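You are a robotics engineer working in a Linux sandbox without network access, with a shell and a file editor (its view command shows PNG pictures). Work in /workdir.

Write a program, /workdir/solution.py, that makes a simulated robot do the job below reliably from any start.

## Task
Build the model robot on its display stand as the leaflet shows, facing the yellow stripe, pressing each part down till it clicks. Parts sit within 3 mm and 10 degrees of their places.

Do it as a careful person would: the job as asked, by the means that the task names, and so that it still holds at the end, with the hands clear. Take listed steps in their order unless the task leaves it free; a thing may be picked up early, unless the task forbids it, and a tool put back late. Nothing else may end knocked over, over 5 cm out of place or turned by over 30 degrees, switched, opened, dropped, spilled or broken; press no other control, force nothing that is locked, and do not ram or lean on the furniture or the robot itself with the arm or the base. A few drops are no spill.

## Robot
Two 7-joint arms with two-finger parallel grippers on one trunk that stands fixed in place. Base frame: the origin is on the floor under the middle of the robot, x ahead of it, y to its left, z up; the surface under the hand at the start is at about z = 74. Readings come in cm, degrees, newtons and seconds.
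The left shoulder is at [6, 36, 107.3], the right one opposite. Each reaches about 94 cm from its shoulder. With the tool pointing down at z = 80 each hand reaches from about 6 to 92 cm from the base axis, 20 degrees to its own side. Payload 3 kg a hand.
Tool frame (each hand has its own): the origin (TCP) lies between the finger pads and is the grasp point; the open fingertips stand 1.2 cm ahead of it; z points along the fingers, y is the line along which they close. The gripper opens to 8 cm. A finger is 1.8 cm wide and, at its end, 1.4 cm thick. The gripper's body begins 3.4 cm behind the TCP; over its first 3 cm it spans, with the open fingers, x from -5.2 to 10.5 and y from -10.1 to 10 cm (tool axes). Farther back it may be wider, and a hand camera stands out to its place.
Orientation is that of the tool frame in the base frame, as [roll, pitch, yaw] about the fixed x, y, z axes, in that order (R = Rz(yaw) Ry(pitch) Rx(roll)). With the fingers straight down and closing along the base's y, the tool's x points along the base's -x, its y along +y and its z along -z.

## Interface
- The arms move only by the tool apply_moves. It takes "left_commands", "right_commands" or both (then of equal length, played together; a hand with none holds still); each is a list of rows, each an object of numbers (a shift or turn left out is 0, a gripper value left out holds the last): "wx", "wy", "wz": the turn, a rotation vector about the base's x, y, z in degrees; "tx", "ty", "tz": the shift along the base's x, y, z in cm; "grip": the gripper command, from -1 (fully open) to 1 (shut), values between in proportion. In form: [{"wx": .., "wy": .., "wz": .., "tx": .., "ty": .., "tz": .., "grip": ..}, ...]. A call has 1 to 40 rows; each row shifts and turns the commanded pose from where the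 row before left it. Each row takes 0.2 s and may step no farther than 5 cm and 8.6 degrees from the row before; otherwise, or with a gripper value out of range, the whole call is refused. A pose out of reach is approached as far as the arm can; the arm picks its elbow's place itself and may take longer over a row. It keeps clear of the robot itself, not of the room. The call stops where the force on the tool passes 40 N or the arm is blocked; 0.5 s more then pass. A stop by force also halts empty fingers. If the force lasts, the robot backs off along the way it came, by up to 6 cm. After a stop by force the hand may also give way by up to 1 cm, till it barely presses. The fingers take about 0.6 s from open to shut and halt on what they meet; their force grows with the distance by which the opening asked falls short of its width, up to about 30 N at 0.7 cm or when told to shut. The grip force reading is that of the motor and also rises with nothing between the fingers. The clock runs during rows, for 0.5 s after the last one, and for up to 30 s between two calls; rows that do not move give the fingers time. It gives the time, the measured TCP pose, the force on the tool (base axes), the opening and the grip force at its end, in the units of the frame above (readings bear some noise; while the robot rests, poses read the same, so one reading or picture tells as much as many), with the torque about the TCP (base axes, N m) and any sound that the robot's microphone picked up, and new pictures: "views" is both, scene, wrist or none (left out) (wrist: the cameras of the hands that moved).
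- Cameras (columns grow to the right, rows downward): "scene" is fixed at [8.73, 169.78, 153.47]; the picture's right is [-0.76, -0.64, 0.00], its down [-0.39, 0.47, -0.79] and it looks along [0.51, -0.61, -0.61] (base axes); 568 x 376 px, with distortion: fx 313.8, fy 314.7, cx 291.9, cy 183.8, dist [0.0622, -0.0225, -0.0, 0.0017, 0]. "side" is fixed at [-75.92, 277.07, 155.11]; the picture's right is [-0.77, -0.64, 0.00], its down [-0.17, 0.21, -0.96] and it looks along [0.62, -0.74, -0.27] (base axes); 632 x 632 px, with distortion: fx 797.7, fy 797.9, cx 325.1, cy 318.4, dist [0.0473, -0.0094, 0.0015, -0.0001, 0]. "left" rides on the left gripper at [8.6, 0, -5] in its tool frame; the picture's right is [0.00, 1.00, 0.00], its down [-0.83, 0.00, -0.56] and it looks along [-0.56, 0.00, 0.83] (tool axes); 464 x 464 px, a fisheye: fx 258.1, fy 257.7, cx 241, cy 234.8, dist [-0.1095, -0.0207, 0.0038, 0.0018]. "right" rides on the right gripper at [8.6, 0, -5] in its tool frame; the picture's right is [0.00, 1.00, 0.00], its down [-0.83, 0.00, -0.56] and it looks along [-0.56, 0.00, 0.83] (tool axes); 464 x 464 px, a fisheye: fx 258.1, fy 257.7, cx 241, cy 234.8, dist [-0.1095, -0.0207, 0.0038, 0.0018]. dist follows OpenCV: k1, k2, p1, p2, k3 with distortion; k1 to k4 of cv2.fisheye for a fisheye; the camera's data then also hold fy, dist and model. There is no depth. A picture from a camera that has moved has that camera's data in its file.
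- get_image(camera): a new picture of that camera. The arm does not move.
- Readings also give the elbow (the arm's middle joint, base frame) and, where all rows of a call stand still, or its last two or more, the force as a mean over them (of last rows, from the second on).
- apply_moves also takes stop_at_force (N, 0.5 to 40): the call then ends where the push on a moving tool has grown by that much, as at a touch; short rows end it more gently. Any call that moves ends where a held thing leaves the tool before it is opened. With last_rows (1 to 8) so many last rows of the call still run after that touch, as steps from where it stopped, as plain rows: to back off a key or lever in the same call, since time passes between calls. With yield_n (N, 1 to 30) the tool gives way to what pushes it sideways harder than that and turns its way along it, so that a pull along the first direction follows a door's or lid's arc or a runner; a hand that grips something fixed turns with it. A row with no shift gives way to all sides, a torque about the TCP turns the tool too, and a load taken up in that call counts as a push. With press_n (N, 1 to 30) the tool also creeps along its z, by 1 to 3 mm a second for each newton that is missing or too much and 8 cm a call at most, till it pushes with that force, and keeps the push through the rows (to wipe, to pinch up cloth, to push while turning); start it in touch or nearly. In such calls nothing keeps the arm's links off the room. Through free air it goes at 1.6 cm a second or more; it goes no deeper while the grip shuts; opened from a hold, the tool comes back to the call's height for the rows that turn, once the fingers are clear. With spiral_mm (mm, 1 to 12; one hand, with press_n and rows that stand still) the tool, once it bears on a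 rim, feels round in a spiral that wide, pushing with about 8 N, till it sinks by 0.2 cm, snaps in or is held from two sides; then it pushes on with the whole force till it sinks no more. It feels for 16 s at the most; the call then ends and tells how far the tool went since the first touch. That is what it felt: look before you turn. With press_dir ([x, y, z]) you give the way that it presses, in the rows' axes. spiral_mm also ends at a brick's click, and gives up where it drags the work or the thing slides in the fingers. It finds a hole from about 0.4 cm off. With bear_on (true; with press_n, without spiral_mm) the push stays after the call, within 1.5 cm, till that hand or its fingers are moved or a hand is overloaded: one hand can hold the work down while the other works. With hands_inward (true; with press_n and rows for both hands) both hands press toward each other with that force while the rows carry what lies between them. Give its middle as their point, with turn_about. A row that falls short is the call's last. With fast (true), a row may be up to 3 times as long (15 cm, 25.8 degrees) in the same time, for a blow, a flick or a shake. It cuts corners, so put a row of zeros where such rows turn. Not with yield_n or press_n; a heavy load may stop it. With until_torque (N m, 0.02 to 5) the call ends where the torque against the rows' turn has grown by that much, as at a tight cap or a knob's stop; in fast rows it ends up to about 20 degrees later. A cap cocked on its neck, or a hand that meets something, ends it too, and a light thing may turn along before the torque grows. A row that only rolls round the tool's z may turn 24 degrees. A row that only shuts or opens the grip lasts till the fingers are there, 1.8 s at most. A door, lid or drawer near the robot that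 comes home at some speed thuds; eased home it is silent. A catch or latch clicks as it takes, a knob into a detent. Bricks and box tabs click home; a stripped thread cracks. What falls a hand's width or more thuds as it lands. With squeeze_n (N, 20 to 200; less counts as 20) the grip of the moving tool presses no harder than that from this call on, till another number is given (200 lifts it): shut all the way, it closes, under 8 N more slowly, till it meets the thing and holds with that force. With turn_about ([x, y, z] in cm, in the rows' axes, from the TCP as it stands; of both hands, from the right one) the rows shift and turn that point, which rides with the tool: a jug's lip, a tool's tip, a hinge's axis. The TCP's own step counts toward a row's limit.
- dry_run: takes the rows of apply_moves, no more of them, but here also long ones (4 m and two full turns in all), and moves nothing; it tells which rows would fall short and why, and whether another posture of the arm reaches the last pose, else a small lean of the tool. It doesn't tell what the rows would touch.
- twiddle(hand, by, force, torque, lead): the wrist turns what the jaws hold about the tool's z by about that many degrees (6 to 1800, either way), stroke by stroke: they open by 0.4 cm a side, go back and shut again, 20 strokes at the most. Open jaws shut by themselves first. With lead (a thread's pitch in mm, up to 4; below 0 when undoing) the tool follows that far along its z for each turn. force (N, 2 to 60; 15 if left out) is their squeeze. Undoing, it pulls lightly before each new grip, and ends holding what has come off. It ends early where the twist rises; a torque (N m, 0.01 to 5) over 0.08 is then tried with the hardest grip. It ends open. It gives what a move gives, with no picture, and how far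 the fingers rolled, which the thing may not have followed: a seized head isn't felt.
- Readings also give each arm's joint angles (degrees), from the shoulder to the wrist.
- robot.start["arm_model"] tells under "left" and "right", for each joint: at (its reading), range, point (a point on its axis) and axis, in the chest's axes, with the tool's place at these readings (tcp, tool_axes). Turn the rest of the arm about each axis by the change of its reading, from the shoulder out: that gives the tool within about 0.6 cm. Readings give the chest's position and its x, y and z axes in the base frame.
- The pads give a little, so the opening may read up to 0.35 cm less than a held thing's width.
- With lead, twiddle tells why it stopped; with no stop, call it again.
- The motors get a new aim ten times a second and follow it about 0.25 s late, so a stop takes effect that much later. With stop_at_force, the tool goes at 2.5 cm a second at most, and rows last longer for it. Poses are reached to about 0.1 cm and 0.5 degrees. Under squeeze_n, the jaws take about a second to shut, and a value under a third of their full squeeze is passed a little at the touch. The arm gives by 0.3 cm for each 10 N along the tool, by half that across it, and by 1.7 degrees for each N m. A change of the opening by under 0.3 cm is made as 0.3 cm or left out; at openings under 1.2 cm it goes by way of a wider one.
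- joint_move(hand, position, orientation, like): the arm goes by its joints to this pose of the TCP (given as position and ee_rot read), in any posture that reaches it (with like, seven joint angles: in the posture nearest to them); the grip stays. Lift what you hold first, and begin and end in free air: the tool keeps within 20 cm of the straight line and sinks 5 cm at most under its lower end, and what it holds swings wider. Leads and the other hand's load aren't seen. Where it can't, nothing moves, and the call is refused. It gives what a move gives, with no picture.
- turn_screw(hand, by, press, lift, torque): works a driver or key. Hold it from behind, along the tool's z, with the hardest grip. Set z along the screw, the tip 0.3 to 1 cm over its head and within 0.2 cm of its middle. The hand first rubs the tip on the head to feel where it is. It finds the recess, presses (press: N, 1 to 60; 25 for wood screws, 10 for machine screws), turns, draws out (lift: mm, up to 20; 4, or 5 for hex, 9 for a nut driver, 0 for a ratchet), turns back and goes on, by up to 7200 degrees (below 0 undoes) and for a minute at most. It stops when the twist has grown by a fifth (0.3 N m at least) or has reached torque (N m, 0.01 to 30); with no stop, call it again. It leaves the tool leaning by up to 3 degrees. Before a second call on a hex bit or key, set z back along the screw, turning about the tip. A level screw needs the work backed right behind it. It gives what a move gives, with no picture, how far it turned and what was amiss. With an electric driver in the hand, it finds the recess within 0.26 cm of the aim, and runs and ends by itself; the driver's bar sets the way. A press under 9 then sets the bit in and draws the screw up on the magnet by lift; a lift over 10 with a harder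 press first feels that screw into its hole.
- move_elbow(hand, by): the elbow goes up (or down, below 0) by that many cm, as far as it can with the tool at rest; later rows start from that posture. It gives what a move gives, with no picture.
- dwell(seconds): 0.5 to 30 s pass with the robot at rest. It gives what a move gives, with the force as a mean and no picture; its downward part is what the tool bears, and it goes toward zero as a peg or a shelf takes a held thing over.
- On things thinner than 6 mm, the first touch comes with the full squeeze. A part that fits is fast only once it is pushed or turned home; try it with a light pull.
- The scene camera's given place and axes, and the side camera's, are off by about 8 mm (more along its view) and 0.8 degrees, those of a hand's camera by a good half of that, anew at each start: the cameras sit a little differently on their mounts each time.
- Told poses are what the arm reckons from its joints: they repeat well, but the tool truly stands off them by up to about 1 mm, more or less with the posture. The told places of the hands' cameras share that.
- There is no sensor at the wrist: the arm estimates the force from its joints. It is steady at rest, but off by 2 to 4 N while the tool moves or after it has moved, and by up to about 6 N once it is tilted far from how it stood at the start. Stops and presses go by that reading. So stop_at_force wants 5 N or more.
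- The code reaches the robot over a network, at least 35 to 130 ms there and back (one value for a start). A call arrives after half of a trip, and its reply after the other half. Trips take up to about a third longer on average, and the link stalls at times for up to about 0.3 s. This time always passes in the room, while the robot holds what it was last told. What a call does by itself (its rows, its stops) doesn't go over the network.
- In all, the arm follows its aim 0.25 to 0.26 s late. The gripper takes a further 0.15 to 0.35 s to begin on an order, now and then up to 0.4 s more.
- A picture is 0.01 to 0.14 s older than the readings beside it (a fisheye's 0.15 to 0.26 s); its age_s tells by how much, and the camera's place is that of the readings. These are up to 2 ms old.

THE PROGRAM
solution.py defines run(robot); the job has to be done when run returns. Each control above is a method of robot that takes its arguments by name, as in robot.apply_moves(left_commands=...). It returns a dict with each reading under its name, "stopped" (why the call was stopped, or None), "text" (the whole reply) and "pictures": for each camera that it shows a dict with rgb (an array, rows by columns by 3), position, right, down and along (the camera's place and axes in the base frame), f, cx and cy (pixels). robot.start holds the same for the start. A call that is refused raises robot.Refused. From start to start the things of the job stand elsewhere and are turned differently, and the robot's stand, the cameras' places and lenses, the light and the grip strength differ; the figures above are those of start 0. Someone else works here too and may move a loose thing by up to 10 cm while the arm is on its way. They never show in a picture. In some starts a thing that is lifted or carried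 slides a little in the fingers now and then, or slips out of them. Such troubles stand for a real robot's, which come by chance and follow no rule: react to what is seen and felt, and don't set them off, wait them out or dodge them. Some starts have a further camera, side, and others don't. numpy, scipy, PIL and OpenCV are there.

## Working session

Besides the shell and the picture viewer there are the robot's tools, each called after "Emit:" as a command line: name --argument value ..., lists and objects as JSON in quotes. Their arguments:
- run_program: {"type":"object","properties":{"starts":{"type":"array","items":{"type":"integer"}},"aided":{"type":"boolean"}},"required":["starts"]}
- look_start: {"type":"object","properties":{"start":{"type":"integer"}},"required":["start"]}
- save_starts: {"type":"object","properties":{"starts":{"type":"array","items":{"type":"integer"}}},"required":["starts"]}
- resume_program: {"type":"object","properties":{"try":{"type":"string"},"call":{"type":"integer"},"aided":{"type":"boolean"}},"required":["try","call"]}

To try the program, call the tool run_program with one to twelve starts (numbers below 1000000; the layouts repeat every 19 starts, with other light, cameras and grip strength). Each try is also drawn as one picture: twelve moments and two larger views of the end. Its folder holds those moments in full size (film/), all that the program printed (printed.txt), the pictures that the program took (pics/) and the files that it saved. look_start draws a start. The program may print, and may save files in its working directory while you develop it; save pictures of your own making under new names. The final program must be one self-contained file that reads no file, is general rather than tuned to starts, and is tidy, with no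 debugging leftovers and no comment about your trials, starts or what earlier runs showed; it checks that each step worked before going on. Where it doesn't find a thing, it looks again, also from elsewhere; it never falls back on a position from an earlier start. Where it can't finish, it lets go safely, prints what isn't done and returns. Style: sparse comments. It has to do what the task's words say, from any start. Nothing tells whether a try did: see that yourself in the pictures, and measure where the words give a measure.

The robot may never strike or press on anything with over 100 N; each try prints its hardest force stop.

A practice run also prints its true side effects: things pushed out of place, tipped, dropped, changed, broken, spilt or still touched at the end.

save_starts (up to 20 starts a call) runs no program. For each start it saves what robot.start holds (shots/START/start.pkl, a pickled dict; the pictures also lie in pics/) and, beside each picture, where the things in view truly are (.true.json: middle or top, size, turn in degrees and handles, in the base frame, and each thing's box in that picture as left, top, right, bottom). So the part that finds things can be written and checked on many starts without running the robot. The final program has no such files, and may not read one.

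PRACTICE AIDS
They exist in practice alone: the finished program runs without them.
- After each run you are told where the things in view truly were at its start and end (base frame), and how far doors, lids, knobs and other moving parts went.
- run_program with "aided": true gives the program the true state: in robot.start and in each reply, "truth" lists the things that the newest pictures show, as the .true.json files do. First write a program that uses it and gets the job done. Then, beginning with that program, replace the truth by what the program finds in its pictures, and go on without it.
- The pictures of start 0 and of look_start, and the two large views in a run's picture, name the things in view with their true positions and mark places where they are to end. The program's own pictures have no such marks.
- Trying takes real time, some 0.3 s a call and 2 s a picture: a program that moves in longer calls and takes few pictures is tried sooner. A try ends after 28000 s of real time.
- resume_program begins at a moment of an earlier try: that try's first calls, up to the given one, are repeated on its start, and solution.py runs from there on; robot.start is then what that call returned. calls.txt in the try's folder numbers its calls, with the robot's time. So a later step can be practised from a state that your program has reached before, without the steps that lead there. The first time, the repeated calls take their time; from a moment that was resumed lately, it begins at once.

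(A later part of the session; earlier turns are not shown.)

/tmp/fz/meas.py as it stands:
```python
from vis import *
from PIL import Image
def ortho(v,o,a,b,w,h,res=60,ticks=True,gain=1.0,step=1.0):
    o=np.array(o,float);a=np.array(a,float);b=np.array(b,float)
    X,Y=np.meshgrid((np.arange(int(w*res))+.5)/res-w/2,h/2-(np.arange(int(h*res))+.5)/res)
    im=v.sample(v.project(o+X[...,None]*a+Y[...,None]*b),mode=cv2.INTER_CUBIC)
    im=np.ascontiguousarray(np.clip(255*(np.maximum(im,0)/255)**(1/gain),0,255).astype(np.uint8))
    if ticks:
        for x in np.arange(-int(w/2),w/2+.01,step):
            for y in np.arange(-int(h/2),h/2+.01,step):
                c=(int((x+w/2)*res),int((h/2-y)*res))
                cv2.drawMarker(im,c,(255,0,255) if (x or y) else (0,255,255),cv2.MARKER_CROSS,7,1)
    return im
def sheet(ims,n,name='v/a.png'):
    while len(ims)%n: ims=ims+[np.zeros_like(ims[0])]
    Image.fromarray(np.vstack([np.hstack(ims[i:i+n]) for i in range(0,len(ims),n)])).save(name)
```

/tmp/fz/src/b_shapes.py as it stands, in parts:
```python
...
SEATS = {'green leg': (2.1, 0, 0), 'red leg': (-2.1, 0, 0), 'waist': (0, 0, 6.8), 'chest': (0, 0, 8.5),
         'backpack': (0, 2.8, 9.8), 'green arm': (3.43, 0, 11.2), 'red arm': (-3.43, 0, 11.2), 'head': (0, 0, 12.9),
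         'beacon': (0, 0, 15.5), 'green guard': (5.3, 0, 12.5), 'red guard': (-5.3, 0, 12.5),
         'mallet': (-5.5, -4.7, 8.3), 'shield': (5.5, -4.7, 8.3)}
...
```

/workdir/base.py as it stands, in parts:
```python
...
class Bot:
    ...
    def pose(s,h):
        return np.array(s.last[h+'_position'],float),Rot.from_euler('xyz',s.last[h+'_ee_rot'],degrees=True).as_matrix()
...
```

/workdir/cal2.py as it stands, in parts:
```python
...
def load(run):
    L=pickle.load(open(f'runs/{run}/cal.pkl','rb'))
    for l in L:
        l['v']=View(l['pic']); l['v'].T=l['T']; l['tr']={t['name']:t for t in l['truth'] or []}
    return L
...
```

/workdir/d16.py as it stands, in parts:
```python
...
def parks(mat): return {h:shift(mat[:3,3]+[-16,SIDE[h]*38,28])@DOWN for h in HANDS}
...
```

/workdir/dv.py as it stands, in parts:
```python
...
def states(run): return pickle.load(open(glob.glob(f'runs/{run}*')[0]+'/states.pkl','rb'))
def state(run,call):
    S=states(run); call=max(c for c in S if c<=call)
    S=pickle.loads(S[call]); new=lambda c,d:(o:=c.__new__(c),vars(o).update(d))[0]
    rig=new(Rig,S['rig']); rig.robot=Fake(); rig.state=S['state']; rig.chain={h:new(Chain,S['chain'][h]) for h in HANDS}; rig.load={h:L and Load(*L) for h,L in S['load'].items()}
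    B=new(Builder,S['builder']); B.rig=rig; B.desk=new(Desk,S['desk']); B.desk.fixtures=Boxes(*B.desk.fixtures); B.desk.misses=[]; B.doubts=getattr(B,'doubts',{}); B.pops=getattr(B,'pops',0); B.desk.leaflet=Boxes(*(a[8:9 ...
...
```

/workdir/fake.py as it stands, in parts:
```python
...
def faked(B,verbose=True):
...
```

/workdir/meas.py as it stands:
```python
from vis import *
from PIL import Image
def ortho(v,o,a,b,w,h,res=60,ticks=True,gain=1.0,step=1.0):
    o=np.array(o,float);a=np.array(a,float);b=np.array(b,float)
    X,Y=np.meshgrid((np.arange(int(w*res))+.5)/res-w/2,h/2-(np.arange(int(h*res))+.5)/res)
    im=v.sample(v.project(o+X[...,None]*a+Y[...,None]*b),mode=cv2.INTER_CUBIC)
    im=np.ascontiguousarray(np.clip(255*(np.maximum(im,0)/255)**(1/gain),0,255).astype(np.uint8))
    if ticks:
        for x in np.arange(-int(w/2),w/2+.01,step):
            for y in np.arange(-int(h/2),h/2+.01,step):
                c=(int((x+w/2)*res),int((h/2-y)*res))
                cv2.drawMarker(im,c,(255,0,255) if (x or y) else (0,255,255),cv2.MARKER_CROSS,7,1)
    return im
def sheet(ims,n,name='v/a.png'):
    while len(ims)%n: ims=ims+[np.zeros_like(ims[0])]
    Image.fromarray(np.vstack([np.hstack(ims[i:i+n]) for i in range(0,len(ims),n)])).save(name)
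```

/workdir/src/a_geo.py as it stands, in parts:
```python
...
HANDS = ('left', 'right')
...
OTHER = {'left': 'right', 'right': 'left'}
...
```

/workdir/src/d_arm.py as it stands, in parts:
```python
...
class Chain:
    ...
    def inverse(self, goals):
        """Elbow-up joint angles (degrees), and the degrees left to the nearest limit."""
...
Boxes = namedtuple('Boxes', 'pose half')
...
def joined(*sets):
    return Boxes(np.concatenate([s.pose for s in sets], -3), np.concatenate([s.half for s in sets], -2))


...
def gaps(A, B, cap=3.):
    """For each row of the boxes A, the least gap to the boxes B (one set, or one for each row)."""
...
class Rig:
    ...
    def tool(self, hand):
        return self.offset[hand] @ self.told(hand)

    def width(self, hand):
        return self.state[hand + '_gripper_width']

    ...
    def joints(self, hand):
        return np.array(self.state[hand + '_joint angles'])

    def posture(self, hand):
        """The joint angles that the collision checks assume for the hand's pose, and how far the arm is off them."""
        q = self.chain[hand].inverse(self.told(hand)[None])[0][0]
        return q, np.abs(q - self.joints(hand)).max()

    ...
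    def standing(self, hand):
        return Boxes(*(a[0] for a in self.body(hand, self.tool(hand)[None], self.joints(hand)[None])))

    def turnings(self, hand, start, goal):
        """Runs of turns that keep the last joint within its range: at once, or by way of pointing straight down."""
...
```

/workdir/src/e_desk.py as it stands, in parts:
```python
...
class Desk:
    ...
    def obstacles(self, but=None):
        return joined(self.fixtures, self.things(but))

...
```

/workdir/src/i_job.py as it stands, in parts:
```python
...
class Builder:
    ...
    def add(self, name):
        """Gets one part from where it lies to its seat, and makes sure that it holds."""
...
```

```bash
cd /workdir && cat src/d_arm.py
```

```text
from c_vision import *


# ---------------------------------------------------------------- arms

class Chain:
    """Kinematics of one arm, for many poses at once."""

    def __init__(self, model, chest):
        self.axes = unit(np.array(model['axis'], float))
        self.points = np.array(model['point']) + chest
        self.at = np.radians(model['at'])
        self.low, self.high = np.radians(model['range']).T
        self.tool = frame(np.array(model['tool_axes']).T, np.array(model['tcp']) + chest)
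        self.cross = [np.cross(np.eye(3), a) for a in self.axes]

    def forward(self, q):
        R, p = np.tile(np.eye(3), (len(q), 1, 1)), np.zeros((len(q), 3))
        axes, points = [], []
        for j, K in enumerate(self.cross):
            axes.append(R @ self.axes[j])
            points.append(R @ self.points[j] + p)
            a = (q[:, j] - self.at[j])[:, None, None]
            R = R @ (np.eye(3) + np.sin(a) * K + (1 - np.cos(a)) * K @ K)
            p = points[-1] - R @ self.points[j]
        return frame(R, p) @ self.tool, np.stack(axes, 1), np.stack(points, 1)

    def errors(self, q, goals):
        """How far the tool is off its goals, and how each joint moves it."""
        T, axes, points = self.forward(q)
        spin = Rotation.from_matrix(goals[:, :3, :3] @ T[:, :3, :3].transpose(0, 2, 1)).as_rotvec()
        return (np.hstack([goals[:, :3, 3] - T[:, :3, 3], 25 * spin]),
                np.concatenate([np.cross(axes, T[:, None, :3, 3] - points), 25 * axes], 2))

    def follow(self, q, poses):
        """The joint angles that the arm comes to along a way, as it takes the least steps from q on."""
        q, found = np.radians(q), []
        for goal in np.repeat(poses, 2, 0):
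            (error,), (J,) = self.errors(q[None], goal[None])
            q = np.clip(q + J @ np.linalg.solve(J.T @ J + np.eye(6), error), self.low, self.high)
            found.append(q)
        return np.degrees(found[1::2])

    def inverse(self, goals):
        """Elbow-up joint angles (degrees), and the degrees left to the nearest limit."""
        q = np.tile(np.radians([0., 25, 0, 105, 0, 50, 0]), (len(goals), 1))
        out = goals[:, :3, 3] - 20 * goals[:, :3, 2] - self.points[0]
        q[:, 0] = np.arctan2(out[:, 1], out[:, 0]) * self.axes[0, 2]
        for step in range(24):
            for joint, column in ((4, 2), (5, 2), (6, 0)) if step < 4 else ():
                T, axes, _ = self.forward(q)
                now, wanted = (np.cross(axes[:, joint], pose[:, :3, column]) for pose in (T, goals))
                q[:, joint] += np.arctan2((np.cross(now, wanted) * axes[:, joint]).sum(1), (now * wanted).sum(1) + .02)
            error, J = self.errors(q, goals)
            drift = np.zeros_like(q)
            if step < 18:
                drift[:, 2] = -.4 * q[:, 2]
                drift[:, 5] = np.maximum(.25 - q[:, 5], 0)
            wanted = error - (drift[:, None] @ J)[:, 0]
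            damped = J.transpose(0, 2, 1) @ J + (20 if step < 8 else 1) * np.eye(6)
            dq = drift + (J @ np.linalg.solve(damped, wanted[..., None]))[..., 0]
            q += dq / np.maximum(1, np.abs(dq).max(1, keepdims=True) / .5)
            q[:, :6] = np.clip(q[:, :6], self.low[:6], self.high[:6])
        middle = (self.low[6] + self.high[6]) / 2
        q[:, 6] = (q[:, 6] - middle + np.pi) % (2 * np.pi) - np.pi + middle
        room = np.degrees(np.minimum(q - self.low, self.high - q))
        room[:, 3] = np.minimum(room[:, 3], np.degrees(q[:, 3]) - 32)
        return np.degrees(q), np.where(norm(error) < .3, room.min(1), -1.)


# ---------------------------------------------------------------- collisions

Boxes = namedtuple('Boxes', 'pose half')


def boxes(bounds, T=np.eye(4)):
    """Boxes from rows of x0, x1, y0, y1, z0, z1 in the frame or frames T."""
    bounds = np.asarray(bounds, float)
    low, high = bounds[..., 0::2], bounds[..., 1::2]
    pose = T[..., None, :, :] @ shift((low + high) / 2)
    return Boxes(pose, np.broadcast_to((high - low) / 2, pose.shape[:-2] + (3,)))


def joined(*sets):
    return Boxes(np.concatenate([s.pose for s in sets], -3), np.concatenate([s.half for s in sets], -2))


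def hull(S):
    """Middles and half sizes of upright boxes round the boxes S."""
    return np.float32(S.pose[..., :3, 3]), np.float32(np.abs(S.pose[..., :3, :3]) @ S.half[..., None])[..., 0]


def bottom(S):
    return np.subtract(*hull(S))[..., 2].min(-1)


def gaps(A, B, cap=3.):
    """For each row of the boxes A, the least gap to the boxes B (one set, or one for each row)."""
    if len(A.pose) > 1000 and B.pose.ndim == 3:
        return np.concatenate([gaps(Boxes(*some), B, cap) for some in zip(*(np.array_split(a, 2) for a in A))])
    (a, ra), (b, rb) = hull(A), hull(B)
    near = True
    for k in range(3):
        near = near & (np.abs(a[:, :, None, k] - b[..., None, :, k]) < ra[:, :, None, k] + rb[..., None, :, k] + cap)
    least = np.full(len(a), cap)
    pairs = np.argwhere(near)
    for first in range(0, len(pairs), 20000):
        n, i, j = pairs[first:first + 20000].T
        j = (n, j) if b.ndim == 3 else j
        T = inv(A.pose[n, i]) @ B.pose[j]
        own, other = np.broadcast_to(np.eye(3), (len(n), 3, 3)), T[:, :3, :3].transpose(0, 2, 1)
        edges = unit(np.cross(own[:, :, None], other[:, None]).reshape(-1, 9, 3) + 1e-7)
        axes = np.concatenate([own, other, edges], 1)
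        gap = (np.abs(axes @ T[:, :3, 3:]) - np.abs(axes) @ A.half[n, i][..., None]
               - np.abs(axes @ T[:, :3, :3]) @ B.half[j][..., None])
        np.minimum.at(least, n, gap.max((1, 2)))
    return least


FINGER = np.array([(-.9, .9, 0, 1.45, -.6, 1.2), (-1, 1, 0, 2, -1.4, -.6), (-1.05, 1.05, 0, 2.55, -3.4, -1.4)])
PALM = np.array([(-3.2, 3.2, -6, 6, -11.5, -3.4), (-2.6, 2.6, -10.2, 10.2, -10.5, -3.4),
                 (-5.3, -3, -1.7, 1.7, -8.4, -4.8), (7.4, 11.1, -1.7, 1.7, -8.6, -4.6),
                 (3, 8.5, -1.2, 1.2, -10, -6.5), (-4.5, 4.5, -4.5, 4.5, -26, -11.5), (-3.5, 3.5, -9, 9, -15.5, -11.5)])
FINGER_SHAPE, PALM_SHAPE = (Shape([block(DARK, *bounds) for bounds in part], 20) for part in (FINGER, PALM))


def screens(T, width):
    """A gripper as shapes that hide things from a camera."""
    return [(PALM_SHAPE, T)] + [(FINGER_SHAPE, T @ turn(Z, side) @ shift(width / 2 * Y)) for side in (0, 180)]


def gripper(T, width, slack=0.):
    """The boxes of a gripper whose fingers sweep from width to width + slack."""
    half = np.broadcast_to(width, T.shape[:-2])[..., None, None] / 2
    one = FINGER + half * [0, 0, 1, 1, 0, 0] + np.array([0, 0, 0, slack / 2, 0, 0])
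    two = one[..., [0, 1, 3, 2, 4, 5]] * [1, 1, -1, -1, 1, 1]
    return joined(boxes(np.concatenate([one, two], -2), T), boxes(PALM, T))


def links(chain, q):
    """The boxes of wrist, forearm and elbow."""
    _, axes, points = chain.forward(np.radians(q))
    parts, forearm = [], axes[:, 4] * np.sign(((points[:, 3] - points[:, 5]) * axes[:, 4]).sum(1))[:, None]
    for joint, along, bounds in ((5, unit(points[:, 6] - points[:, 5]), [(-5.5, 13.5, -5.5, 5.5, -5.5, 5.5)]),
                                 (5, forearm, [(-5.5, 40, -6, 6, -6.5, 6.5), (-4.8, 26, -4.8, 4.8, 0, 13)]),
                                 (3, forearm, [(-6, 6, -6, 6, -11, 11)])):
        R = np.stack([along, np.cross(axes[:, joint], along), axes[:, joint]], 2)
        parts.append(boxes(bounds, frame(R, points[:, joint])))
    return joined(*parts)


# ---------------------------------------------------------------- motion

DOWN = frame(np.diag([-1., 1, -1]))
STILL = [{}] * 3
EMPTY = .15  # what shut jaws read at most with nothing between them


def route(A, B, extra=0., step=np.inf):
    """Poses on the straight way from A to B; the tool rolls by extra degrees more than it must."""
    tilt = swing(A[:3, 2], B[:3, 2])
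    roll = heading(inv(tilt @ A) @ B) + extra
    tilt = untwist(tilt)[3:]
    share = np.linspace(0, 1, int(max(apart(A, B)[0] / step, (np.degrees(norm(tilt)) + abs(roll)) / 8)) + 2)
    poses = frame(Rotation.from_rotvec(np.outer(share, tilt)).as_matrix()) @ A @ turn(Z, share * roll)
    return placed(poses, np.linspace(A[:3, 3], B[:3, 3], len(share)))


def rows(poses):
    spin = Rotation.from_matrix(poses[1:, :3, :3] @ poses[:-1, :3, :3].transpose(0, 2, 1)).as_rotvec(degrees=True)
    steps = np.hstack([np.diff(poses[:, :3, 3], axis=0), spin])
    return [dict(zip(('tx', 'ty', 'tz', 'wx', 'wy', 'wz'), map(float, step))) for step in steps]


def fall_risk(mat, points):
    """The rough chance that a part which falls from these points ends off the desk, at the leaflet or on the stand."""
    x, y, z = apply(inv(mat), points).T
    distances = np.maximum([x + 15, 14 - x, np.hypot(x - 3.5, y) - 7], 0)
    return (1, .4, .1) @ np.exp(-distances / (1 + .35 * np.abs(z)))


class Roadmap:
    """Ways between two tool poses along a given run of turns. A node is a place and an index into the turns.

    free tells for tool poses whether they can be taken, toll what a centimetre of the way costs there.
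    """

    def __init__(self, turns, free, toll):
        self.turns, self.free, self.toll = turns, free, toll
        self.turning = Slerp(np.arange(len(turns)), Rotation.from_matrix(turns[:, :3, :3]))
        self.ends = np.c_[turns[[0, -1], :3, 3], [0, len(turns) - 1]]

    def poses(self, nodes):
        return frame(self.turning(np.clip(nodes[:, 3], *self.ends[:, 3])).as_matrix(), nodes[:, :3])

    def leg(self, a, b):
        return self.poses(np.linspace(a, b, int(max(norm((b - a)[:3]) / 2.5, abs(b[3] - a[3]))) + 2))

    def price(self, nodes):
        return sum(norm(b - a) * self.toll(self.leg(a, b)).mean() for a, b in zip(nodes, nodes[1:]))

    def nodes(self):
        """The two ends, then the free ones of the nodes on rays from them and on a lattice round them."""
        low, high = self.ends.min(0) - (15, 12, 0, 0), self.ends.max(0) + (12, 15, 0, 0)
        found = [lattice(np.arange(low[0], high[0], 5), np.arange(low[1], high[1], 6), MAT_TOP + np.array([4, 7, 11, 16, 21, 26, 31]),
                         np.linspace(0, high[3], int(high[3] / 5) + 2))]
        for end, back in zip(self.ends, -self.turns[[0, -1], :3, 2]):
            found += [end + np.outer((3, 6, 10), [*unit(ray), 0]) for ray in (back, back + Z, Z, X, -X, Y, -Y)]
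        found = np.vstack(found)
        return np.vstack([self.ends, found[self.free(self.poses(found))]])

    def search(self):
        """The nodes of the cheapest free way, or None. Only the legs of promising ways are checked."""
        nodes, checked = self.nodes(), set()
        tolls = self.toll(self.poses(nodes))
        i, j = cKDTree(nodes).query_pairs(8.2, output_type='ndarray').T
        graph = sparse.csr_matrix(((norm(nodes[i] - nodes[j]) + .1) * (tolls[i] + tolls[j]), (i, j)), (len(nodes),) * 2)
        for _ in range(60):
            distance, onward = dijkstra(graph, False, 1, True)
            if distance[0] > 1e8:
                break
            path = [0]
            while path[-1] != 1:
                path.append(onward[path[-1]])
            legs = {leg: self.leg(*nodes[list(leg)]) for leg in map(tuple, np.sort([path[:-1], path[1:]], 0).T) if leg not in checked}
            verdicts = iter(self.free(np.concatenate([*legs.values()])) if legs else ())
            blocked = [leg for leg, poses in legs.items() if not all([next(verdicts) for _ in poses])]
            if not blocked:
                return nodes[path]
            checked.update(legs)
            for leg in blocked:
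                graph[leg] = 1e9
        return None

    def way(self, careful):
        """The poses of a free way, or None. Only a careful one is weighed against the straight way."""
        straight = self.leg(*self.ends)
        fallback = straight if self.free(straight).all() else None
        nodes = self.search() if careful or fallback is None else None
        if nodes is None:
            return fallback
        legs = []
        while len(nodes) > 1:
            k = next((k for k in range(len(nodes) - 1, 1, -1) if self.price(nodes[[0, k]]) < 1.1 * self.price(nodes[:k + 1])
                      and self.free(self.leg(nodes[0], nodes[k])).all()), 1)
            legs, nodes = legs + [self.leg(nodes[0], nodes[k])], nodes[k:]
        return np.concatenate(legs)


Load = namedtuple('Load', 'name pose width')


class Rig:
    """The two hands with their cameras.

    fix corrects a camera's place on its mount. base takes a hand's told poses to true ones;
    offset does so as the last picture of the mat's grid showed it.
    """

    def __init__(self, robot):
        self.robot, self.state, self.heard = robot, robot.start, ()
        chest = np.array(self.state['chest position'])
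        self.chain = {hand: Chain(self.state['arm_model'][hand], chest) for hand in HANDS}
        self.mount = {hand: inv(self.told(hand)) @ camera_pose(self.state['pictures'][hand]) for hand in HANDS}
        self.fix, self.base, self.offset = ({hand: np.eye(4) for hand in HANDS} for _ in range(3))
        self.load, self.mat, self.dropped = dict.fromkeys(HANDS), None, None

    def call(self, control, **arguments):
        try:
            self.state = {**self.state, **getattr(self.robot, control)(**arguments)}
        except self.robot.Refused as refusal:
            raise Trouble(f'{control} was refused: {refusal}')
        for sounds in re.findall('^heard.*', self.state['text'], re.MULTILINE):
            self.heard += tuple(re.findall('snap|pop', sounds))
        for hand, load in self.load.items():
            if load and self.width(hand) < max(load.width / 2 - .3, EMPTY):
                self.dropped, self.load[hand] = self.part(hand), None
                raise Trouble(f'the {load.name} slipped out of the {hand} hand')

    def clicks(self):
        """How many joints were heard to click home, less those heard to come apart."""
        return self.heard.count('snap') - self.heard.count('pop')

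    def snapped(self, since):
        """Whether a joint has clicked home since then, other than one that had just come apart."""
        sounds = self.heard[len(since):]
        return sounds[:1] == ('snap',) or sounds.count('snap') > sounds.count('pop')

    def told(self, hand):
        R = Rotation.from_euler('xyz', self.state[hand + '_ee_rot'], degrees=True).as_matrix()
        return frame(R, self.state[hand + '_position'])

    def tool(self, hand):
        return self.offset[hand] @ self.told(hand)

    def width(self, hand):
        return self.state[hand + '_gripper_width']

    def force(self, hand):
        return np.array(self.state[hand + '_force'])

    def joints(self, hand):
        return np.array(self.state[hand + '_joint angles'])

    def posture(self, hand):
        """The joint angles that the collision checks assume for the hand's pose, and how far the arm is off them."""
        q = self.chain[hand].inverse(self.told(hand)[None])[0][0]
        return q, np.abs(q - self.joints(hand)).max()

    def look(self, hand):
        self.call('get_image', camera=hand)
        picture, back = self.state['pictures'][hand], inv(self.mount[hand] @ self.fix[hand])
        other = back @ inv(self.tool(hand)) @ self.tool(OTHER[hand])
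        view = View(picture, screens(back, self.width(hand)) + screens(other, self.width(OTHER[hand])))
        view.pose = self.base[hand] @ view.told @ self.fix[hand]
        if self.mat is not None:
            pin(view, self.mat)
            self.offset[hand] = view.pose @ inv(view.told @ self.fix[hand])
        return view

    def part(self, hand):
        return self.tool(hand) @ self.load[hand].pose

    def send(self, hand, steps, **options):
        for first in range(0, len(steps), 40):
            self.call('apply_moves', **{hand + '_commands': steps[first:first + 40]}, **options)
            if self.load[hand] and 'held thing' in (self.state['stopped'] or ''):
                self.call('apply_moves', **{hand + '_commands': [{'grip': 1}]})
                raise Unsure(f'what the {hand} hand holds has come loose')
            if self.state['stopped']:
                break

    def grip(self, hand, width):
        self.send(hand, [{'grip': float(1 - min(width, 8) / 4)}])
        return self.width(hand)

    def line(self, hand, goal, step=2., **options):
        """Moves straight to the goal; tells whether the tool got there."""
        self.send(hand, rows(route(self.tool(hand), goal, step=step)) + STILL, **options)
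        distance, degrees = apart(self.tool(hand), goal)
        return distance < .4 and degrees < 2

    def nudge(self, shifts, count=1):
        """Shifts the aims of one or both hands together, in so many rows."""
        self.call('apply_moves', **{hand + '_commands': [dict(zip(('tx', 'ty', 'tz'), map(float, by / count)))] * count
                                    for hand, by in shifts.items()})

    def settle(self, hand, goal, point=np.zeros(3), within=.07):
        """Takes out what is left of a move, as judged at a point of the tool."""
        for _ in range(3):
            distance, degrees = apart(self.tool(hand), goal, point)
            if distance < within and degrees < .6:
                break
            start = self.tool(hand)
            self.line(hand, start @ twist(.7 * untwist(inv(start) @ goal)))

    def body(self, hand, poses, q):
        parts = [gripper(poses, self.width(hand)), links(self.chain[hand], q)]
        if self.load[hand]:
            parts.append(boxes(SHAPES[self.load[hand].name].bounds, poses @ self.load[hand].pose))
        return joined(*parts)

    def standing(self, hand):
        return Boxes(*(a[0] for a in self.body(hand, self.tool(hand)[None], self.joints(hand)[None])))

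    def turnings(self, hand, start, goal):
        """Runs of turns that keep the last joint within its range: at once, or by way of pointing straight down."""
        chain = self.chain[hand]
        upright = placed(DOWN, (start[:3, 3] + goal[:3, 3]) / 2)
        for stops in ([start, goal], [start, upright, goal]):
            for extras in itertools.product((0, -360, 360), repeat=len(stops) - 1):
                turns = np.concatenate([route(*leg) for leg in zip(stops, stops[1:], extras)])
                last = np.unwrap(np.r_[self.joints(hand)[6], chain.inverse(turns)[0][:, 6]], period=360)
                if chain.low[6] < np.radians(last[-1]) < chain.high[6] and np.ptp(last) < 360:
                    yield turns

    def reaches(self, hand, poses):
        few = poses[np.unique(np.linspace(0, len(poses) - 1, 41).astype(int))]
        try:
            return 'short' not in self.robot.dry_run(**{hand + '_commands': rows(few)})['text']
        except self.robot.Refused:
            return False

    def find_way(self, hand, goal, obstacles):
        """Poses up to the goal that keep well clear of things, save near the two ends; or None."""
        ends, chain, load = np.array([self.tool(hand), goal]), self.chain[hand], self.load[hand]
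        obstacles = joined(obstacles, self.standing(OTHER[hand]))
        tight = gaps(self.body(hand, ends, chain.inverse(ends)[0]), obstacles, 2.)

        def free(poses):
            q, room = chain.inverse(poses)
            away = norm(poses[:, None, :3, 3] - ends[:, :3, 3])
            wanted = np.minimum((np.minimum(tight, margin) + np.maximum(away - zone, 0) / 5).min(1), 1.8) - .1
            return (gaps(self.body(hand, poses, q), obstacles, 2.) > wanted) & ((room >= 0) | (away[:, 0] < 3))

        def toll(poses):
            return 1 + 40 * fall_risk(self.mat, poses[:, :3, 3]) if load else np.ones(len(poses))

        for margin, zone in ((2, 0), (.9, 8), (.3, 15)):
            for turns in self.turnings(hand, *ends):
                poses = Roadmap(turns, free, toll).way(careful=bool(load))
                if poses is not None and self.reaches(hand, poses):
                    return poses
        return None

    def travel(self, hand, goal, obstacles):
        """Goes to the goal by a free way. The elbow drifts as it goes, and is raised again where things are near."""
        poses, chain = self.find_way(hand, goal, obstacles), self.chain[hand]
        obstacles = joined(obstacles, self.standing(OTHER[hand]))
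        for _ in range(3 if poses is not None else 0):
            gap = gaps(links(chain, chain.follow(self.joints(hand), poses)), obstacles, 6.)
            blocked = gap < min(gap[0] - .1, .3)
            last = max(blocked.argmax() - 3, 0) if blocked.any() else len(poses) - 1
            self.send(hand, rows(poses[:last + 1]) + STILL)
            distance, degrees = apart(self.tool(hand), poses[last])
            if self.state['stopped'] or distance > 1 or degrees > 4:
                raise Trouble(f'the {hand} hand did not arrive')
            if gap[last:].min() < 5 and self.posture(hand)[1] > 15:
                self.call('move_elbow', hand=hand, by=30)
            if not blocked.any():
                return
            poses = np.concatenate([self.tool(hand)[None], poses[last:]])
        raise NoWay(f'the {hand} hand finds no free way')

    def stances(self, hand, target, distance, slants, obstacles):
        """Free tool poses from which the hand's camera has the target well in view, with their costs."""
        yaw, pitch, around, slant = lattice(np.arange(-180, 180, 20), (-15, 0, 15, 30), np.arange(0, 360, 30),
                                            slants).T
        sight = (turn(Z, around) @ turn(Y, -slant))[:, :3, :3] @ -Z
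        poses = turn(Z, yaw) @ turn(Y, -pitch) @ DOWN
        poses[:, :3, 3] = target - distance * sight - poses[:, :3, :3] @ self.mount[hand][:3, 3]
        aside = angle((poses @ self.mount[hand])[:, :3, :3] @ (0, -.2, 1), sight)
        keep = aside < 24
        poses, sight, cost = poses[keep], sight[keep], (aside[keep] / 20) ** 2 + np.abs(pitch[keep]) / 30
        q, room = self.chain[hand].inverse(poses)
        free = gaps(self.body(hand, poses, q), joined(obstacles, self.standing(OTHER[hand]))) > 2
        across = unit(np.cross(sight, Z))
        rays = boxes([(-.5, .5, -.5, .5, -distance, -min(distance - 1, 9))],
                     frame(np.stack([across, np.cross(sight, across), sight], 2), target))
        cost += 4 * (gaps(rays, obstacles, .1) < 0) + np.maximum(30 - room, 0) / 15
        cost += np.abs(q - self.joints(hand)).sum(1) / 150
        keep = free & (room > 10)
        return poses[keep], sight[keep], cost[keep]

    def take(self, hand, poses, cost, obstacles):
        """Goes to the cheapest of the poses that it finds a way to."""
        for i in np.argsort(cost)[:6]:
            try:
                return self.travel(hand, poses[i], obstacles)
            except NoWay:
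                pass
        raise NoWay(f'the {hand} hand finds no place to look from')
```

```bash
cd /workdir && export OMP_NUM_THREADS=1 && cat > d65.py <<'E'
from fake import *
B=state(sys.argv[1],min(states(sys.argv[1]))); K=faked(B)
class L(list):
    def append(s,x): print('  ',x,f'{time.time()-t0:.0f}',flush=True); list.append(s,x)
t0=time.time()
for n in SEATS:
    K.steps=L(); print(n,flush=True)
    B.add(n)
    if n==sys.argv[2]: break
E
timeout 200 python3 d65.py 022_start105 'red arm' 2>&1 | tail -40
```

```text
green leg
   hand_over 4
   [r] 6
red leg
   hand_over 7
   [r] 8
waist
   [l] 11
chest
   [l] 13
backpack
   hand_over 16
   e 16
   [r] 18
green arm
   [rv] 25
red arm
   recover:the right hand finds no free way 34
   recover:the right hand finds no free way 44
   recover:the right hand finds no free way 54
   recover:the right hand finds no free way 64
   recover:the right hand finds no free way 73
   recover:the right hand finds no free way 83
   recover:the right hand finds no free way 103
   recover:the right hand finds no free way 122
   recover:the right hand finds no free way 141
   recover:the right hand finds no free way 161
   recover:the right hand finds no free way 182
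```

```bash
cd /workdir && cat d59.py && export OMP_NUM_THREADS=1 && cat > d66.py <<'E'
from fake import *
import pickle
B=state(sys.argv[1],min(states(sys.argv[1]))); K=faked(B)
for n in SEATS:
    if n==sys.argv[2]: break
    B.add(n)
rig=B.rig; hand=sys.argv[3]; goal=B.parks[hand]; chain=rig.chain[hand]
for h in HANDS: print(h,rig.tool(h).round(2),rig.joints(h).round(),rig.posture(h),rig.width(h))
print(B.desk.stand[:3,3])
obst=joined(B.desk.obstacles(),rig.standing(OTHER[hand]))
ends=np.array([rig.tool(hand),goal])
print('tight',gaps(rig.body(hand,ends,chain.inverse(ends)[0]),obst,2.),chain.inverse(ends)[1])
body=rig.body(hand,ends[:1],chain.inverse(ends[:1])[0])
for i in range(body.pose.shape[1]):
    b=Boxes(body.pose[:,i:i+1],body.half[:,i:i+1])
    g=[gaps(b,Boxes(obst.pose[j:j+1],obst.half[j:j+1]),2.)[0] for j in range(len(obst.pose))]
    for j in np.flatnonzero(np.array(g)<2): print(i,j,round(g[j],2),obst.pose[j][:3,3].round(1),obst.half[j].round(1))
for turns in rig.turnings(hand,*ends):
    print(len(turns),chain.inverse(turns)[1].round())
pickle.dump({k:v for k,v in rig.state.items() if k!='pictures'},open('/tmp/st.pkl','wb'))
E
timeout 300 python3 d66.py 022_start105 'red arm' right
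```

```text
from dv import *
B=state(sys.argv[1],int(sys.argv[2])); h=sys.argv[3]
why(B.rig,h,B.parks[h],B.desk.obstacles())
left [[-0.07 -0.97 -0.25 68.59]
 [-0.25  0.26 -0.93  8.98]
 [ 0.97 -0.   -0.26 91.05]
 [ 0.    0.    0.    1.  ]] [ 6. 46.  1. 88. 73. 85. 45.] (array([ 7.06, 46.16,  0.01, 88.16, 73.76, 85.09, 45.22]), np.float64(0.7558517099802793)) 0.0
right [[-0.   -1.    0.   67.1 ]
 [-0.87  0.    0.5  -6.57]
 [-0.5  -0.   -0.87 93.5 ]
 [ 0.    0.    0.    1.  ]] [   4.   55.   21.   48. -151.  -33.   83.] (array([ 20.97,  27.53,   0.06, 104.24,  41.6 ,  44.66, -98.33]), np.float64(192.13439677866052)) 3.259999990463257
[67.09  0.02 76.2 ]
tight [2. 2.] [69.93 39.73]
39 [ 70.  69.  67.  66.  65.  63.  62.  61.  56.  49.  42.  35.  28.  21.  14.   7.   0.  -7. -14. -11.  -4.   3.  10.  17.  24.  31.  38.  44.  44.  43.  43.  42.  42.
  42.  41.  41.  40.  40.  40.]
41 [ 70.  69.  69.  68.  67.  67.  66.  65.  59.  52.  46.  39.  33.  26.  20.  13.   7.   0.  -7. -13. -12.  -6.   1.   7.  14.  20.  27.  34.  40.  47.  53.  54.  54.
  53.  53.  53.  52.  52.  51.  51.  40.]
```

```bash
cd /workdir && cat dev_log.py && cat dv.py | head -90 && ls runs | tail -40 && ls runs/022_start105
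```

```text
import pickle,time,traceback
NAME={'green trimmed leg':'green leg','red trimmed leg':'red leg','green trimmed arm':'green arm','red trimmed arm':'red arm','green shoulder guard':'green guard','red shoulder guard':'red guard','robot waist':'waist','robot chest':'chest','robot backpack':'backpack','robot head':'head','yellow beacon':'beacon','robot shield':'shield','robot mallet':'mallet','display stand':'stand'}
np.set_printoptions(precision=2,suppress=True,linewidth=200)
class Dev: limit=3600; troubles=0; log=open('trace.txt','w'); calls=0; looks=[]; truth={}; rig=None; builder=None; states={}; likes=[]
def note(*a): print(f'[{Dev.calls}]',*a,file=Dev.log,flush=True)
def six(D): x=untwist(D); return np.r_[x[:3],np.degrees(x[3:])]
def wrap(cls,name,after=None,before=None):
    f=getattr(cls,name) if not isinstance(cls,dict) else cls[name]
    def g(*a,**k):
        b=before(*a,**k) if before else None
        r=f(*a,**k)
        if after: after(r,b,*a,**k)
        return r
    if isinstance(cls,dict): cls[name]=g
    else: setattr(cls,name,g)
def _call(r,b,rig,control,**k):
    Dev.rig=rig; s=rig.state
    for t in s.get('truth') or (): Dev.truth[NAME.get(t['name'],t['name'])]=t
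    if control=='move_elbow': note('   elbow',k['hand'],round(b[0]),'->',round(rig.posture(k['hand'])[1]),'tool',np.round(apart(b[1],rig.told(k['hand'])),2),f"{s['t']-b[2]:.0f}s")
    if s['t']>Dev.limit or Dev.troubles>14: raise SystemError('dev limit')
    if s['stopped']: note('   STOP',s['stopped'].split(';')[0][11:90],[rig.force(h).round() for h in HANDS if h+'_commands' in k])
    for line in s['text'].splitlines():
        if line.startswith('heard'): note('   ',line)
wrap(Rig,'call',_call,lambda rig,control,**k:control=='move_elbow' and (rig.posture(k['hand'])[1],rig.told(k['hand']),rig.state['t']))
def _look(view,b,rig,hand):
    d=Dev.builder and getattr(Dev.builder,'desk',None)
    view.number=len(Dev.looks)
    ok,png=cv2.imencode('.png',rig.state['pictures'][hand]['rgb'])
    Dev.looks.append(dict(call=Dev.calls,hand=hand,png=png,pic={k:v for k,v in rig.state['pictures'][hand].items() if k!='rgb'},pose=view.pose,tools={h:rig.tool(h) for h in HANDS},told={h:rig.told(h) for h in HANDS},
        joints={h:rig.joints(h) for h in HANDS},widths={h:rig.width(h) for h in HANDS},load={h:rig.load[h] and tuple(rig.load[h]) for h in HANDS},truth=rig.state.get('truth'),
        stand=d and d.stand,built=d and d.built,parts=d and dict(d.parts),mat=rig.mat,raw=rig.base[hand]@view.told@rig.fix[hand]))
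wrap(Rig,'look',_look)
def _nudge(r,b,rig,shifts,count=1):
    P=Dev.push
    if count==1: Dev.rungs.append(' '.join(f"{rig.tool(h)[2,3]-Dev.tops[h]:.2f}|"+','.join(f'{c:.0f}' for c in rig.force(h)-P.idle[h]) for h in P.idle))
wrap(Rig,'nudge',_nudge)
def _b0(P,*a,**k):
    Dev.push=P; Dev.rungs=[]; Dev.tops={h:P.rig.tool(h)[2,3] for h in HANDS}
def _bear(r,b,P,n,*a,**k):
    rig,h=P.rig,P.hand; d=Dev.builder.desk; L=rig.load[h]
    at=(inv(d.seat(L.name))@rig.part(h))[:3,3] if L else (inv(d.stand)@rig.tool(h))[:3,3]
    note('   bear',round(n),'at',at,'F',(rig.force(h)-P.idle[h]).round(),', '.join(rig.heard[len(P.heard):]),'n',len(Dev.rungs))
    if n>20: note('      rungs',' ; '.join(Dev.rungs))
wrap(Push,'bear',_bear,_b0)
wrap(Builder,'ready_brace',lambda r,b,B,hand,name,tool:r and note('  brace',r.sense,r.pose[:3,3],r.pose[:3,2].round(1),round(float(r.cost),1),'look',len(Dev.looks)-1,'off',round(B.rig.posture(OTHER[hand])[1])))
wrap(Builder,'recover',None,lambda B,name,t:not isinstance(t,Trouble) and note(' ERROR',''.join(traceback.format_exception(t))[-700:]))
wrap(globals(),'likeness',lambda r,b,*a,**k:Dev.likes.append(round(float(r.quality),2)))
def _ins0(B,hand,views): Dev.likes=[]; return B.rig.load[hand].pose
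def _ins(r,b,B,hand,views):
    L=B.rig.load[hand]; D=L.pose@inv(b); c=b[:3,3]
    note('   inspect',hand,[v.number for v in views],'socket',apply(D,c)-c,'rot',six(D)[3:].round(1),Dev.likes)
    for v in views: Dev.looks[v.number]['held']=(L.name,B.rig.part(hand))
wrap(Builder,'inspect',_ins,_ins0)
def _fs0(B,*a): Dev.likes=[]; return B.desk.stand
def _fs(r,b,B,view,hand):
    note('   stand',six(inv(b)@B.desk.stand)[[0,1,5]],Dev.likes,'pin',apply(view.pose@inv(Dev.looks[view.number]['raw']),B.rig.tool(hand)[:3,3])-B.rig.tool(hand)[:3,3]); Dev.looks[view.number]['stand']=B.desk.stand
wrap(Builder,'follow_stand',_fs,_fs0)
wrap(Builder,'sits',lambda r,b,B,name:note('  sits',r,Dev.likes[-1:]))
def _travel(r,b,rig,hand,goal,obstacles):
    q,off=rig.posture(hand); gap=gaps(links(rig.chain[hand],rig.joints(hand)[None]),obstacles)[0]
    if gap<.5: note('   ARM NEAR',hand,round(gap,1),'off',round(off),rig.joints(hand).round(),q.round())
wrap(Rig,'travel',_travel)
def _search(r,b,d,views,names,low,high,*a,**k):
    off={n:round(float(norm(apply(d.parts[n],SHAPES[n].middle)-Dev.truth[n]['centre'])),1) for n in names if n in d.parts and n in Dev.truth}
    note('  search',[v.number for v in views],names[0] if len(names)==1 else len(names),'missing',[n for n in names if n not in d.parts],'best',max(Dev.likes,default=0),'off',{n:o for n,o in off.items() if o>.3 or len(names)==1},f'{time.process_time()-b:.0f}s')
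def _s0(*a,**k): Dev.likes=[]; return time.process_time()
wrap(Desk,'search',_search,_s0)
wrap(Planner,'from_hand',lambda p,b,P,hand:note('  plan',hand,p.step,round(float(p.cost),1),p.step and f'tilt {angle(p.tool[:3,2],-Z):.0f}',f'{time.process_time()-b:.0f}s'),_s0)
wrap(Builder,'seize',lambda r,b,B,hand,name,T,grasp,width:note('  seized',hand,'close','xyz'[np.abs(grasp[:3,1]).argmax()],grasp[:3,3],grasp[:3,2].round(1),'w',round(float(width),2),B.rig.width(hand),'like',b),lambda *a:Dev.likes[-1:])
def _snap(B,*a):
    r=B.rig
    Dev.states[Dev.calls]=pickle.dumps(dict(desk={**vars(B.desk),'fixtures':tuple(B.desk.fixtures),'leaflet':None},builder={k:v for k,v in vars(B).items() if k not in('rig','desk')},chain={h:vars(r.chain[h]) for h in HANDS},
        load={h:r.load[h] and tuple(r.load[h]) for h in HANDS},rig={k:v for k,v in vars(r).items() if k not in('robot','state','chain','load')},state={k:v for k,v in r.state.items() if k not in('pictures','truth')}))
for m in('fetch','seat','hand_over','lay','poke','put_down'): wrap(Builder,m,None,_snap)
def resumed(robot,blob):
    S=pickle.loads(blob); new=lambda c,d:(o:=c.__new__(c),vars(o).update(d))[0]
    rig=new(Rig,S['rig']); rig.robot=robot; rig.state={**S['state'],**robot.start}; rig.chain={h:new(Chain,S['chain'][h]) for h in HANDS}; rig.load={h:L and Load(*L) for h,L in S['load'].items()}
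    B=new(Builder,S['builder']); B.rig=rig; B.desk=new(Desk,S['desk']); B.desk.fixtures=Boxes(*B.desk.fixtures); B.desk.misses=[]; B.doubts=getattr(B,'doubts',{}); B.pops=getattr(B,'pops',0); B.desk.leaflet=Boxes(*(a[8:9] for a in B.desk.fixtures)); rig.heard=tuple(re.findall('snap|pop',str(rig.heard))); return B
class Counted:
    def __init__(s,robot): s.robot=robot
    def __getattr__(s,k):
        f=getattr(s.robot,k)
        if k in('start','Refused'): return f
        def g(*a,**kw): Dev.calls+=1; return f(*a,**kw)
        return g
def _add(B,name): Dev.builder=B; note(name.upper(),'t',round(B.rig.state['t']),'cpu',round(time.process_time()))
wrap(Builder,'add',None,_add)
wrap(Builder,'sort_out',None,lambda B,*a:setattr(Dev,'builder',B))
for m in('survey','find_stand','lay','hand_over','put_down','poke'): wrap(Builder,m,None,lambda *a,m=m:note(' ',m))
wrap(Rig,'find_way',lambda r,b,rig,hand,goal,o:r is None and note('   no way',hand,goal[:3,3],f'{time.process_time()-b:.0f}s'),lambda *a:time.process_time())
_init=Trouble.__init__
def _trouble(self,*a):
    _init(self,*a)
    if not isinstance(self,NoWay): note(' TROUBLE',*a,Dev.likes[-3:]); Dev.troubles+=1+4*('find its peg' in a[0])
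Trouble.__init__=_trouble
_run=run
def run(robot):
    Dev.t0=time.time()
    try:
        if 'RESUME' in globals():
            Dev.calls=RESUME[0]; Dev.limit+=max(robot.start['t']-1500,0); B=Dev.builder=resumed(Counted(robot),RESUME[1])
            for name in [n for n in SEATS if n not in B.desk.built][:RESUME[2]]: B.add(name)
            if 'experiment' in globals(): experiment(B)
            B.withdraw()
        else: _run(Counted(robot))
    except Exception as e: print('FAILED',repr(e)); isinstance(e,SystemError) or note(traceback.format_exc()[-900:])
    B=Dev.builder
    print('built',B and len(B.desk.built),'calls',Dev.calls,'pictures',len(Dev.looks),'cpu',round(time.process_time()),'min',round((time.time()-Dev.t0)/60),'MB',__import__('resource').getrusage(0).ru_maxrss//1024)
    pickle.dump(Dev.states,open('states.pkl','wb'))
    pickle.dump(dict(looks=Dev.looks,fixtures=B and tuple(B.desk.fixtures)),open('log.pkl','wb'))
import sys,pickle,time,glob; sys.path.insert(0,'src')
from importlib import import_module
globals().update({k:v for k,v in vars(import_module(sorted(glob.glob("src/[a-z]_*.py"))[-1][4:-3])).items() if not k.startswith("__")})
from meas import sheet
np.set_printoptions(precision=2,suppress=True,linewidth=170)
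NAME={'green trimmed leg':'green leg','red trimmed leg':'red leg','green trimmed arm':'green arm','red trimmed arm':'red arm','green shoulder guard':'green guard','red shoulder guard':'red guard','robot waist':'waist','robot chest':'chest','robot backpack':'backpack','robot head':'head','yellow beacon':'beacon','robot shield':'shield','robot mallet':'mallet','display stand':'stand'}
RUNS=['011_start19','011_start21','010_start22','011_start23','011_start24','011_start25','011_start26','011_start27']
PAINT=np.uint8([(20,20,20),(128,128,128),(255,255,255),(255,140,0),(220,0,0),(0,180,0),(255,255,0),(0,220,220),(140,90,50),(40,70,160)])
def draw(v,items,size=10,px=400,gain=1.2,centre=None,lines=True):
    c=apply(items[0][1],items[0][0].middle) if centre is None else np.array(centre); o=v.eye; d=unit(c-o)
    u=np.cross(d,Z)
    if norm(u)<.3: u=-v.pose[:3,0]; u=u-d*(u@d)
    u=unit(u); w=np.cross(u,d)
    a,b=np.meshgrid((np.arange(px)+.5)/px-.5,.5-(np.arange(px)+.5)/px)
    im=v.sample(v.rgb,v.project(c+size*(a[...,None]*u+b[...,None]*w)),cv2.INTER_CUBIC)
    im=np.ascontiguousarray(np.clip(255*(np.maximum(im,0)/255)**(1/gain),0,255).astype(np.uint8))
    for sh,T in items if lines else ():
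        i=sh.outline(apply(inv(T),o))[0]
        for k in i:
            P=apply(T,sh.points[k]+np.outer([-.25,.25],sh.along[k])*sh.length[k])
            Q=o+(P-o)*((c-o)@d/np.maximum((P-o)@d,.1))[:,None]-c
            q=np.c_[(Q@u/size+.5)*px,(.5-Q@w/size)*px]
            cv2.line(im,tuple(map(int,np.round(q[0]*16-8))),tuple(map(int,np.round(q[1]*16-8))),(255,0,255),1,cv2.LINE_AA,4)
    return im
def mkview(l):
    mount=inv(l['told'])@camera_pose(l['pic'])
    return View(l['pic'],screens(inv(mount),l['width']))
def loadcal(run,tags=None):
    L,mat=pickle.load(open(f'runs/{run}/cal3.pkl','rb'))
    if tags: L=[l for l in L if NAME.get(l['tag'],l['tag']) in tags]
    for l in L:
        l['v']=mkview(l); l['v'].pose=l['T']; l['tr']={NAME.get(t['name'],t['name']):t for t in l['truth']}
    return L,mat
def looks(run): return pickle.load(open(glob.glob(f'runs/{run}*')[0]+'/log.pkl','rb'))['looks']
def lview(l):
    h=l['hand']; back=inv(l['pose'])@l['tools'][h]
    v=View({**l['pic'],'rgb':cv2.imdecode(l['png'],1)},screens(back,l['widths'][h])+screens(inv(l['pose'])@l['tools'][OTHER[h]],l['widths'][OTHER[h]])); v.pose=l['pose']; return v
def scene(l):
    items=[]
    if l.get('held'): items.append((SHAPES[l['held'][0]],l['held'][1]))
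    else: items+=[(SHAPES[L[0]],l['tools'][h]@L[1]) for h,L in l['load'].items() if L]
    if l['stand'] is not None:
        items.append((model(l['built']),l['stand'])); items+=[(SHAPES[n],T) for n,T in l['parts'].items()]
    return items
class Fake:
    Refused=ValueError; start={}
    def dry_run(s,**k): return {'text':''}
def states(run): return pickle.load(open(glob.glob(f'runs/{run}*')[0]+'/states.pkl','rb'))
def state(run,call):
    S=states(run); call=max(c for c in S if c<=call)
    S=pickle.loads(S[call]); new=lambda c,d:(o:=c.__new__(c),vars(o).update(d))[0]
    rig=new(Rig,S['rig']); rig.robot=Fake(); rig.state=S['state']; rig.chain={h:new(Chain,S['chain'][h]) for h in HANDS}; rig.load={h:L and Load(*L) for h,L in S['load'].items()}
    B=new(Builder,S['builder']); B.rig=rig; B.desk=new(Desk,S['desk']); B.desk.fixtures=Boxes(*B.desk.fixtures); B.desk.misses=[]; B.doubts=getattr(B,'doubts',{}); B.pops=getattr(B,'pops',0); B.desk.leaflet=Boxes(*(a[8:9] for a in B.desk.fixtures)); rig.heard=tuple(re.findall('snap|pop',str(rig.heard))); B.desk.fixtures=joined(boxes(ROOM,B.desk.mat),Boxes(*(a[8:] for a in B.desk.fixtures))); return B
def why(rig,hand,goal,obstacles):
    start,chain=rig.tool(hand),rig.chain[hand]; obstacles=joined(obstacles,rig.standing(OTHER[hand]))
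    print('from',start[:3,3],start[:3,2],start[:3,0],'to',goal[:3,3],goal[:3,2],goal[:3,0],'\nq',rig.joints(hand),*chain.inverse(start[None]),'goal',*chain.inverse(goal[None]))
    for turns in rig.turnings(hand,start,goal):
        poses=Roadmap(turns,0,0); poses=poses.leg(*poses.ends); q,room=chain.inverse(poses); body=rig.body(hand,poses,q)
        print('room',room.round().astype(int)); print('gap',gaps(body,obstacles,2.).round(1))
    for ray in (-start[:3,2],Z,X,-X,Y,-Y):
        poses=shift(np.outer((0,1.5,3,4.5,6),ray))@start; q,room=chain.inverse(poses); body=rig.body(hand,poses,q)
        each=[gaps(Boxes(body.pose[2:3,j:j+1],body.half[2:3,j:j+1]),obstacles,2.)[0] for j in range(body.pose.shape[1])]
        print(ray,room.round(),gaps(body,obstacles,2.).round(1),'box',np.argmin(each),q[2].round())
def first(run):
    L=looks(run); B=state(run,min(states(run))); L=[l for l in L[1:] if l['stand'] is None]; V=[lview(l) for l in L]
    for v,l in zip(V,L): v.pose=B.rig.base[l['hand']]@v.told@B.rig.fix[l['hand']]; pin(v,B.desk.mat)
    tr={}
    for l in L: tr.update({NAME.get(t['name'],t['name']):t for t in l['truth'] or ()})
    return V,B,tr
def classes(v):
    import copy; w=copy.copy(v); w.rgb=np.tensordot(v.percent/100.,PAINT,(0,0)).astype(np.float32); return w
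019_start44
019_start45
019_start46
019_start47
020_start48
020_start49
020_start50
020_start51
020_start52
020_start53
020_start54
020_start55
020_start56
020_start57
020_start59
020_start60
021_start61
021_start62
021_start63
021_start64
021_start65
021_start66
021_start68
021_start69
021_start70
021_start73
021_start77
021_start78
022_start101
022_start102
022_start105
022_start106
022_start108
022_start109
022_start110
022_start111
022_start112
022_start95
022_start98
022_start99
calls.txt
film
film.png
log.pkl
pics
printed.txt
solution.py
states.pkl
trace.txt
```

```bash
cd /workdir && export OMP_NUM_THREADS=1 && sed -i "s/lambda B,name,t:not isinstance/lambda B,name,t,stuck:not isinstance/" dev_log.py && cat > d67.py <<'E'
from dv import *
for r in sorted(glob.glob('runs/02[0-9]*')):
    try: L=pickle.load(open(r+'/log.pkl','rb'))['looks']
    except Exception as e: continue
    out=[]
    for h in HANDS:
        q=np.array([l['joints'][h] for l in L]); out.append((round(q[:,5].min()),int((q[:,5]<0).sum())))
    print(r[5:],out,end='; ')
B=state('022_start105',100); c=B.rig.chain['right']; print(np.degrees(c.low),np.degrees(c.high))
E
python3 d67.py
```

```text
020_start59 [(25, 0), (32, 0)]; 021_start62 [(10, 0), (9, 0)]; 021_start65 [(-14, 4), (3, 0)]; 021_start66 [(-28, 8), (-27, 9)]; 021_start69 [(-16, 4), (-28, 2)]; 021_start77 [(2, 0), (-3, 2)]; 021_start78 [(-17, 6), (-8, 5)]; 022_start101 [(-18, 6), (3, 0)]; 022_start102 [(-19, 4), (16, 0)]; 022_start105 [(-2, 3), (7, 0)]; 022_start106 [(6, 0), (26, 0)]; 022_start108 [(-15, 2), (-4, 1)]; 022_start109 [(-28, 4), (-31, 2)]; 022_start110 [(15, 0), (8, 0)]; 022_start111 [(23, 0), (-2, 5)]; 022_start112 [(-24, 16), (24, 0)]; 022_start95 [(-12, 4), (9, 0)]; 022_start98 [(28, 0), (6, 0)]; 022_start99 [(2, 0), (10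, 0)]; [-164.  -99. -164.    6. -164.  -33. -209.] [164.  99. 164. 174. 164. 179. 119.]
```

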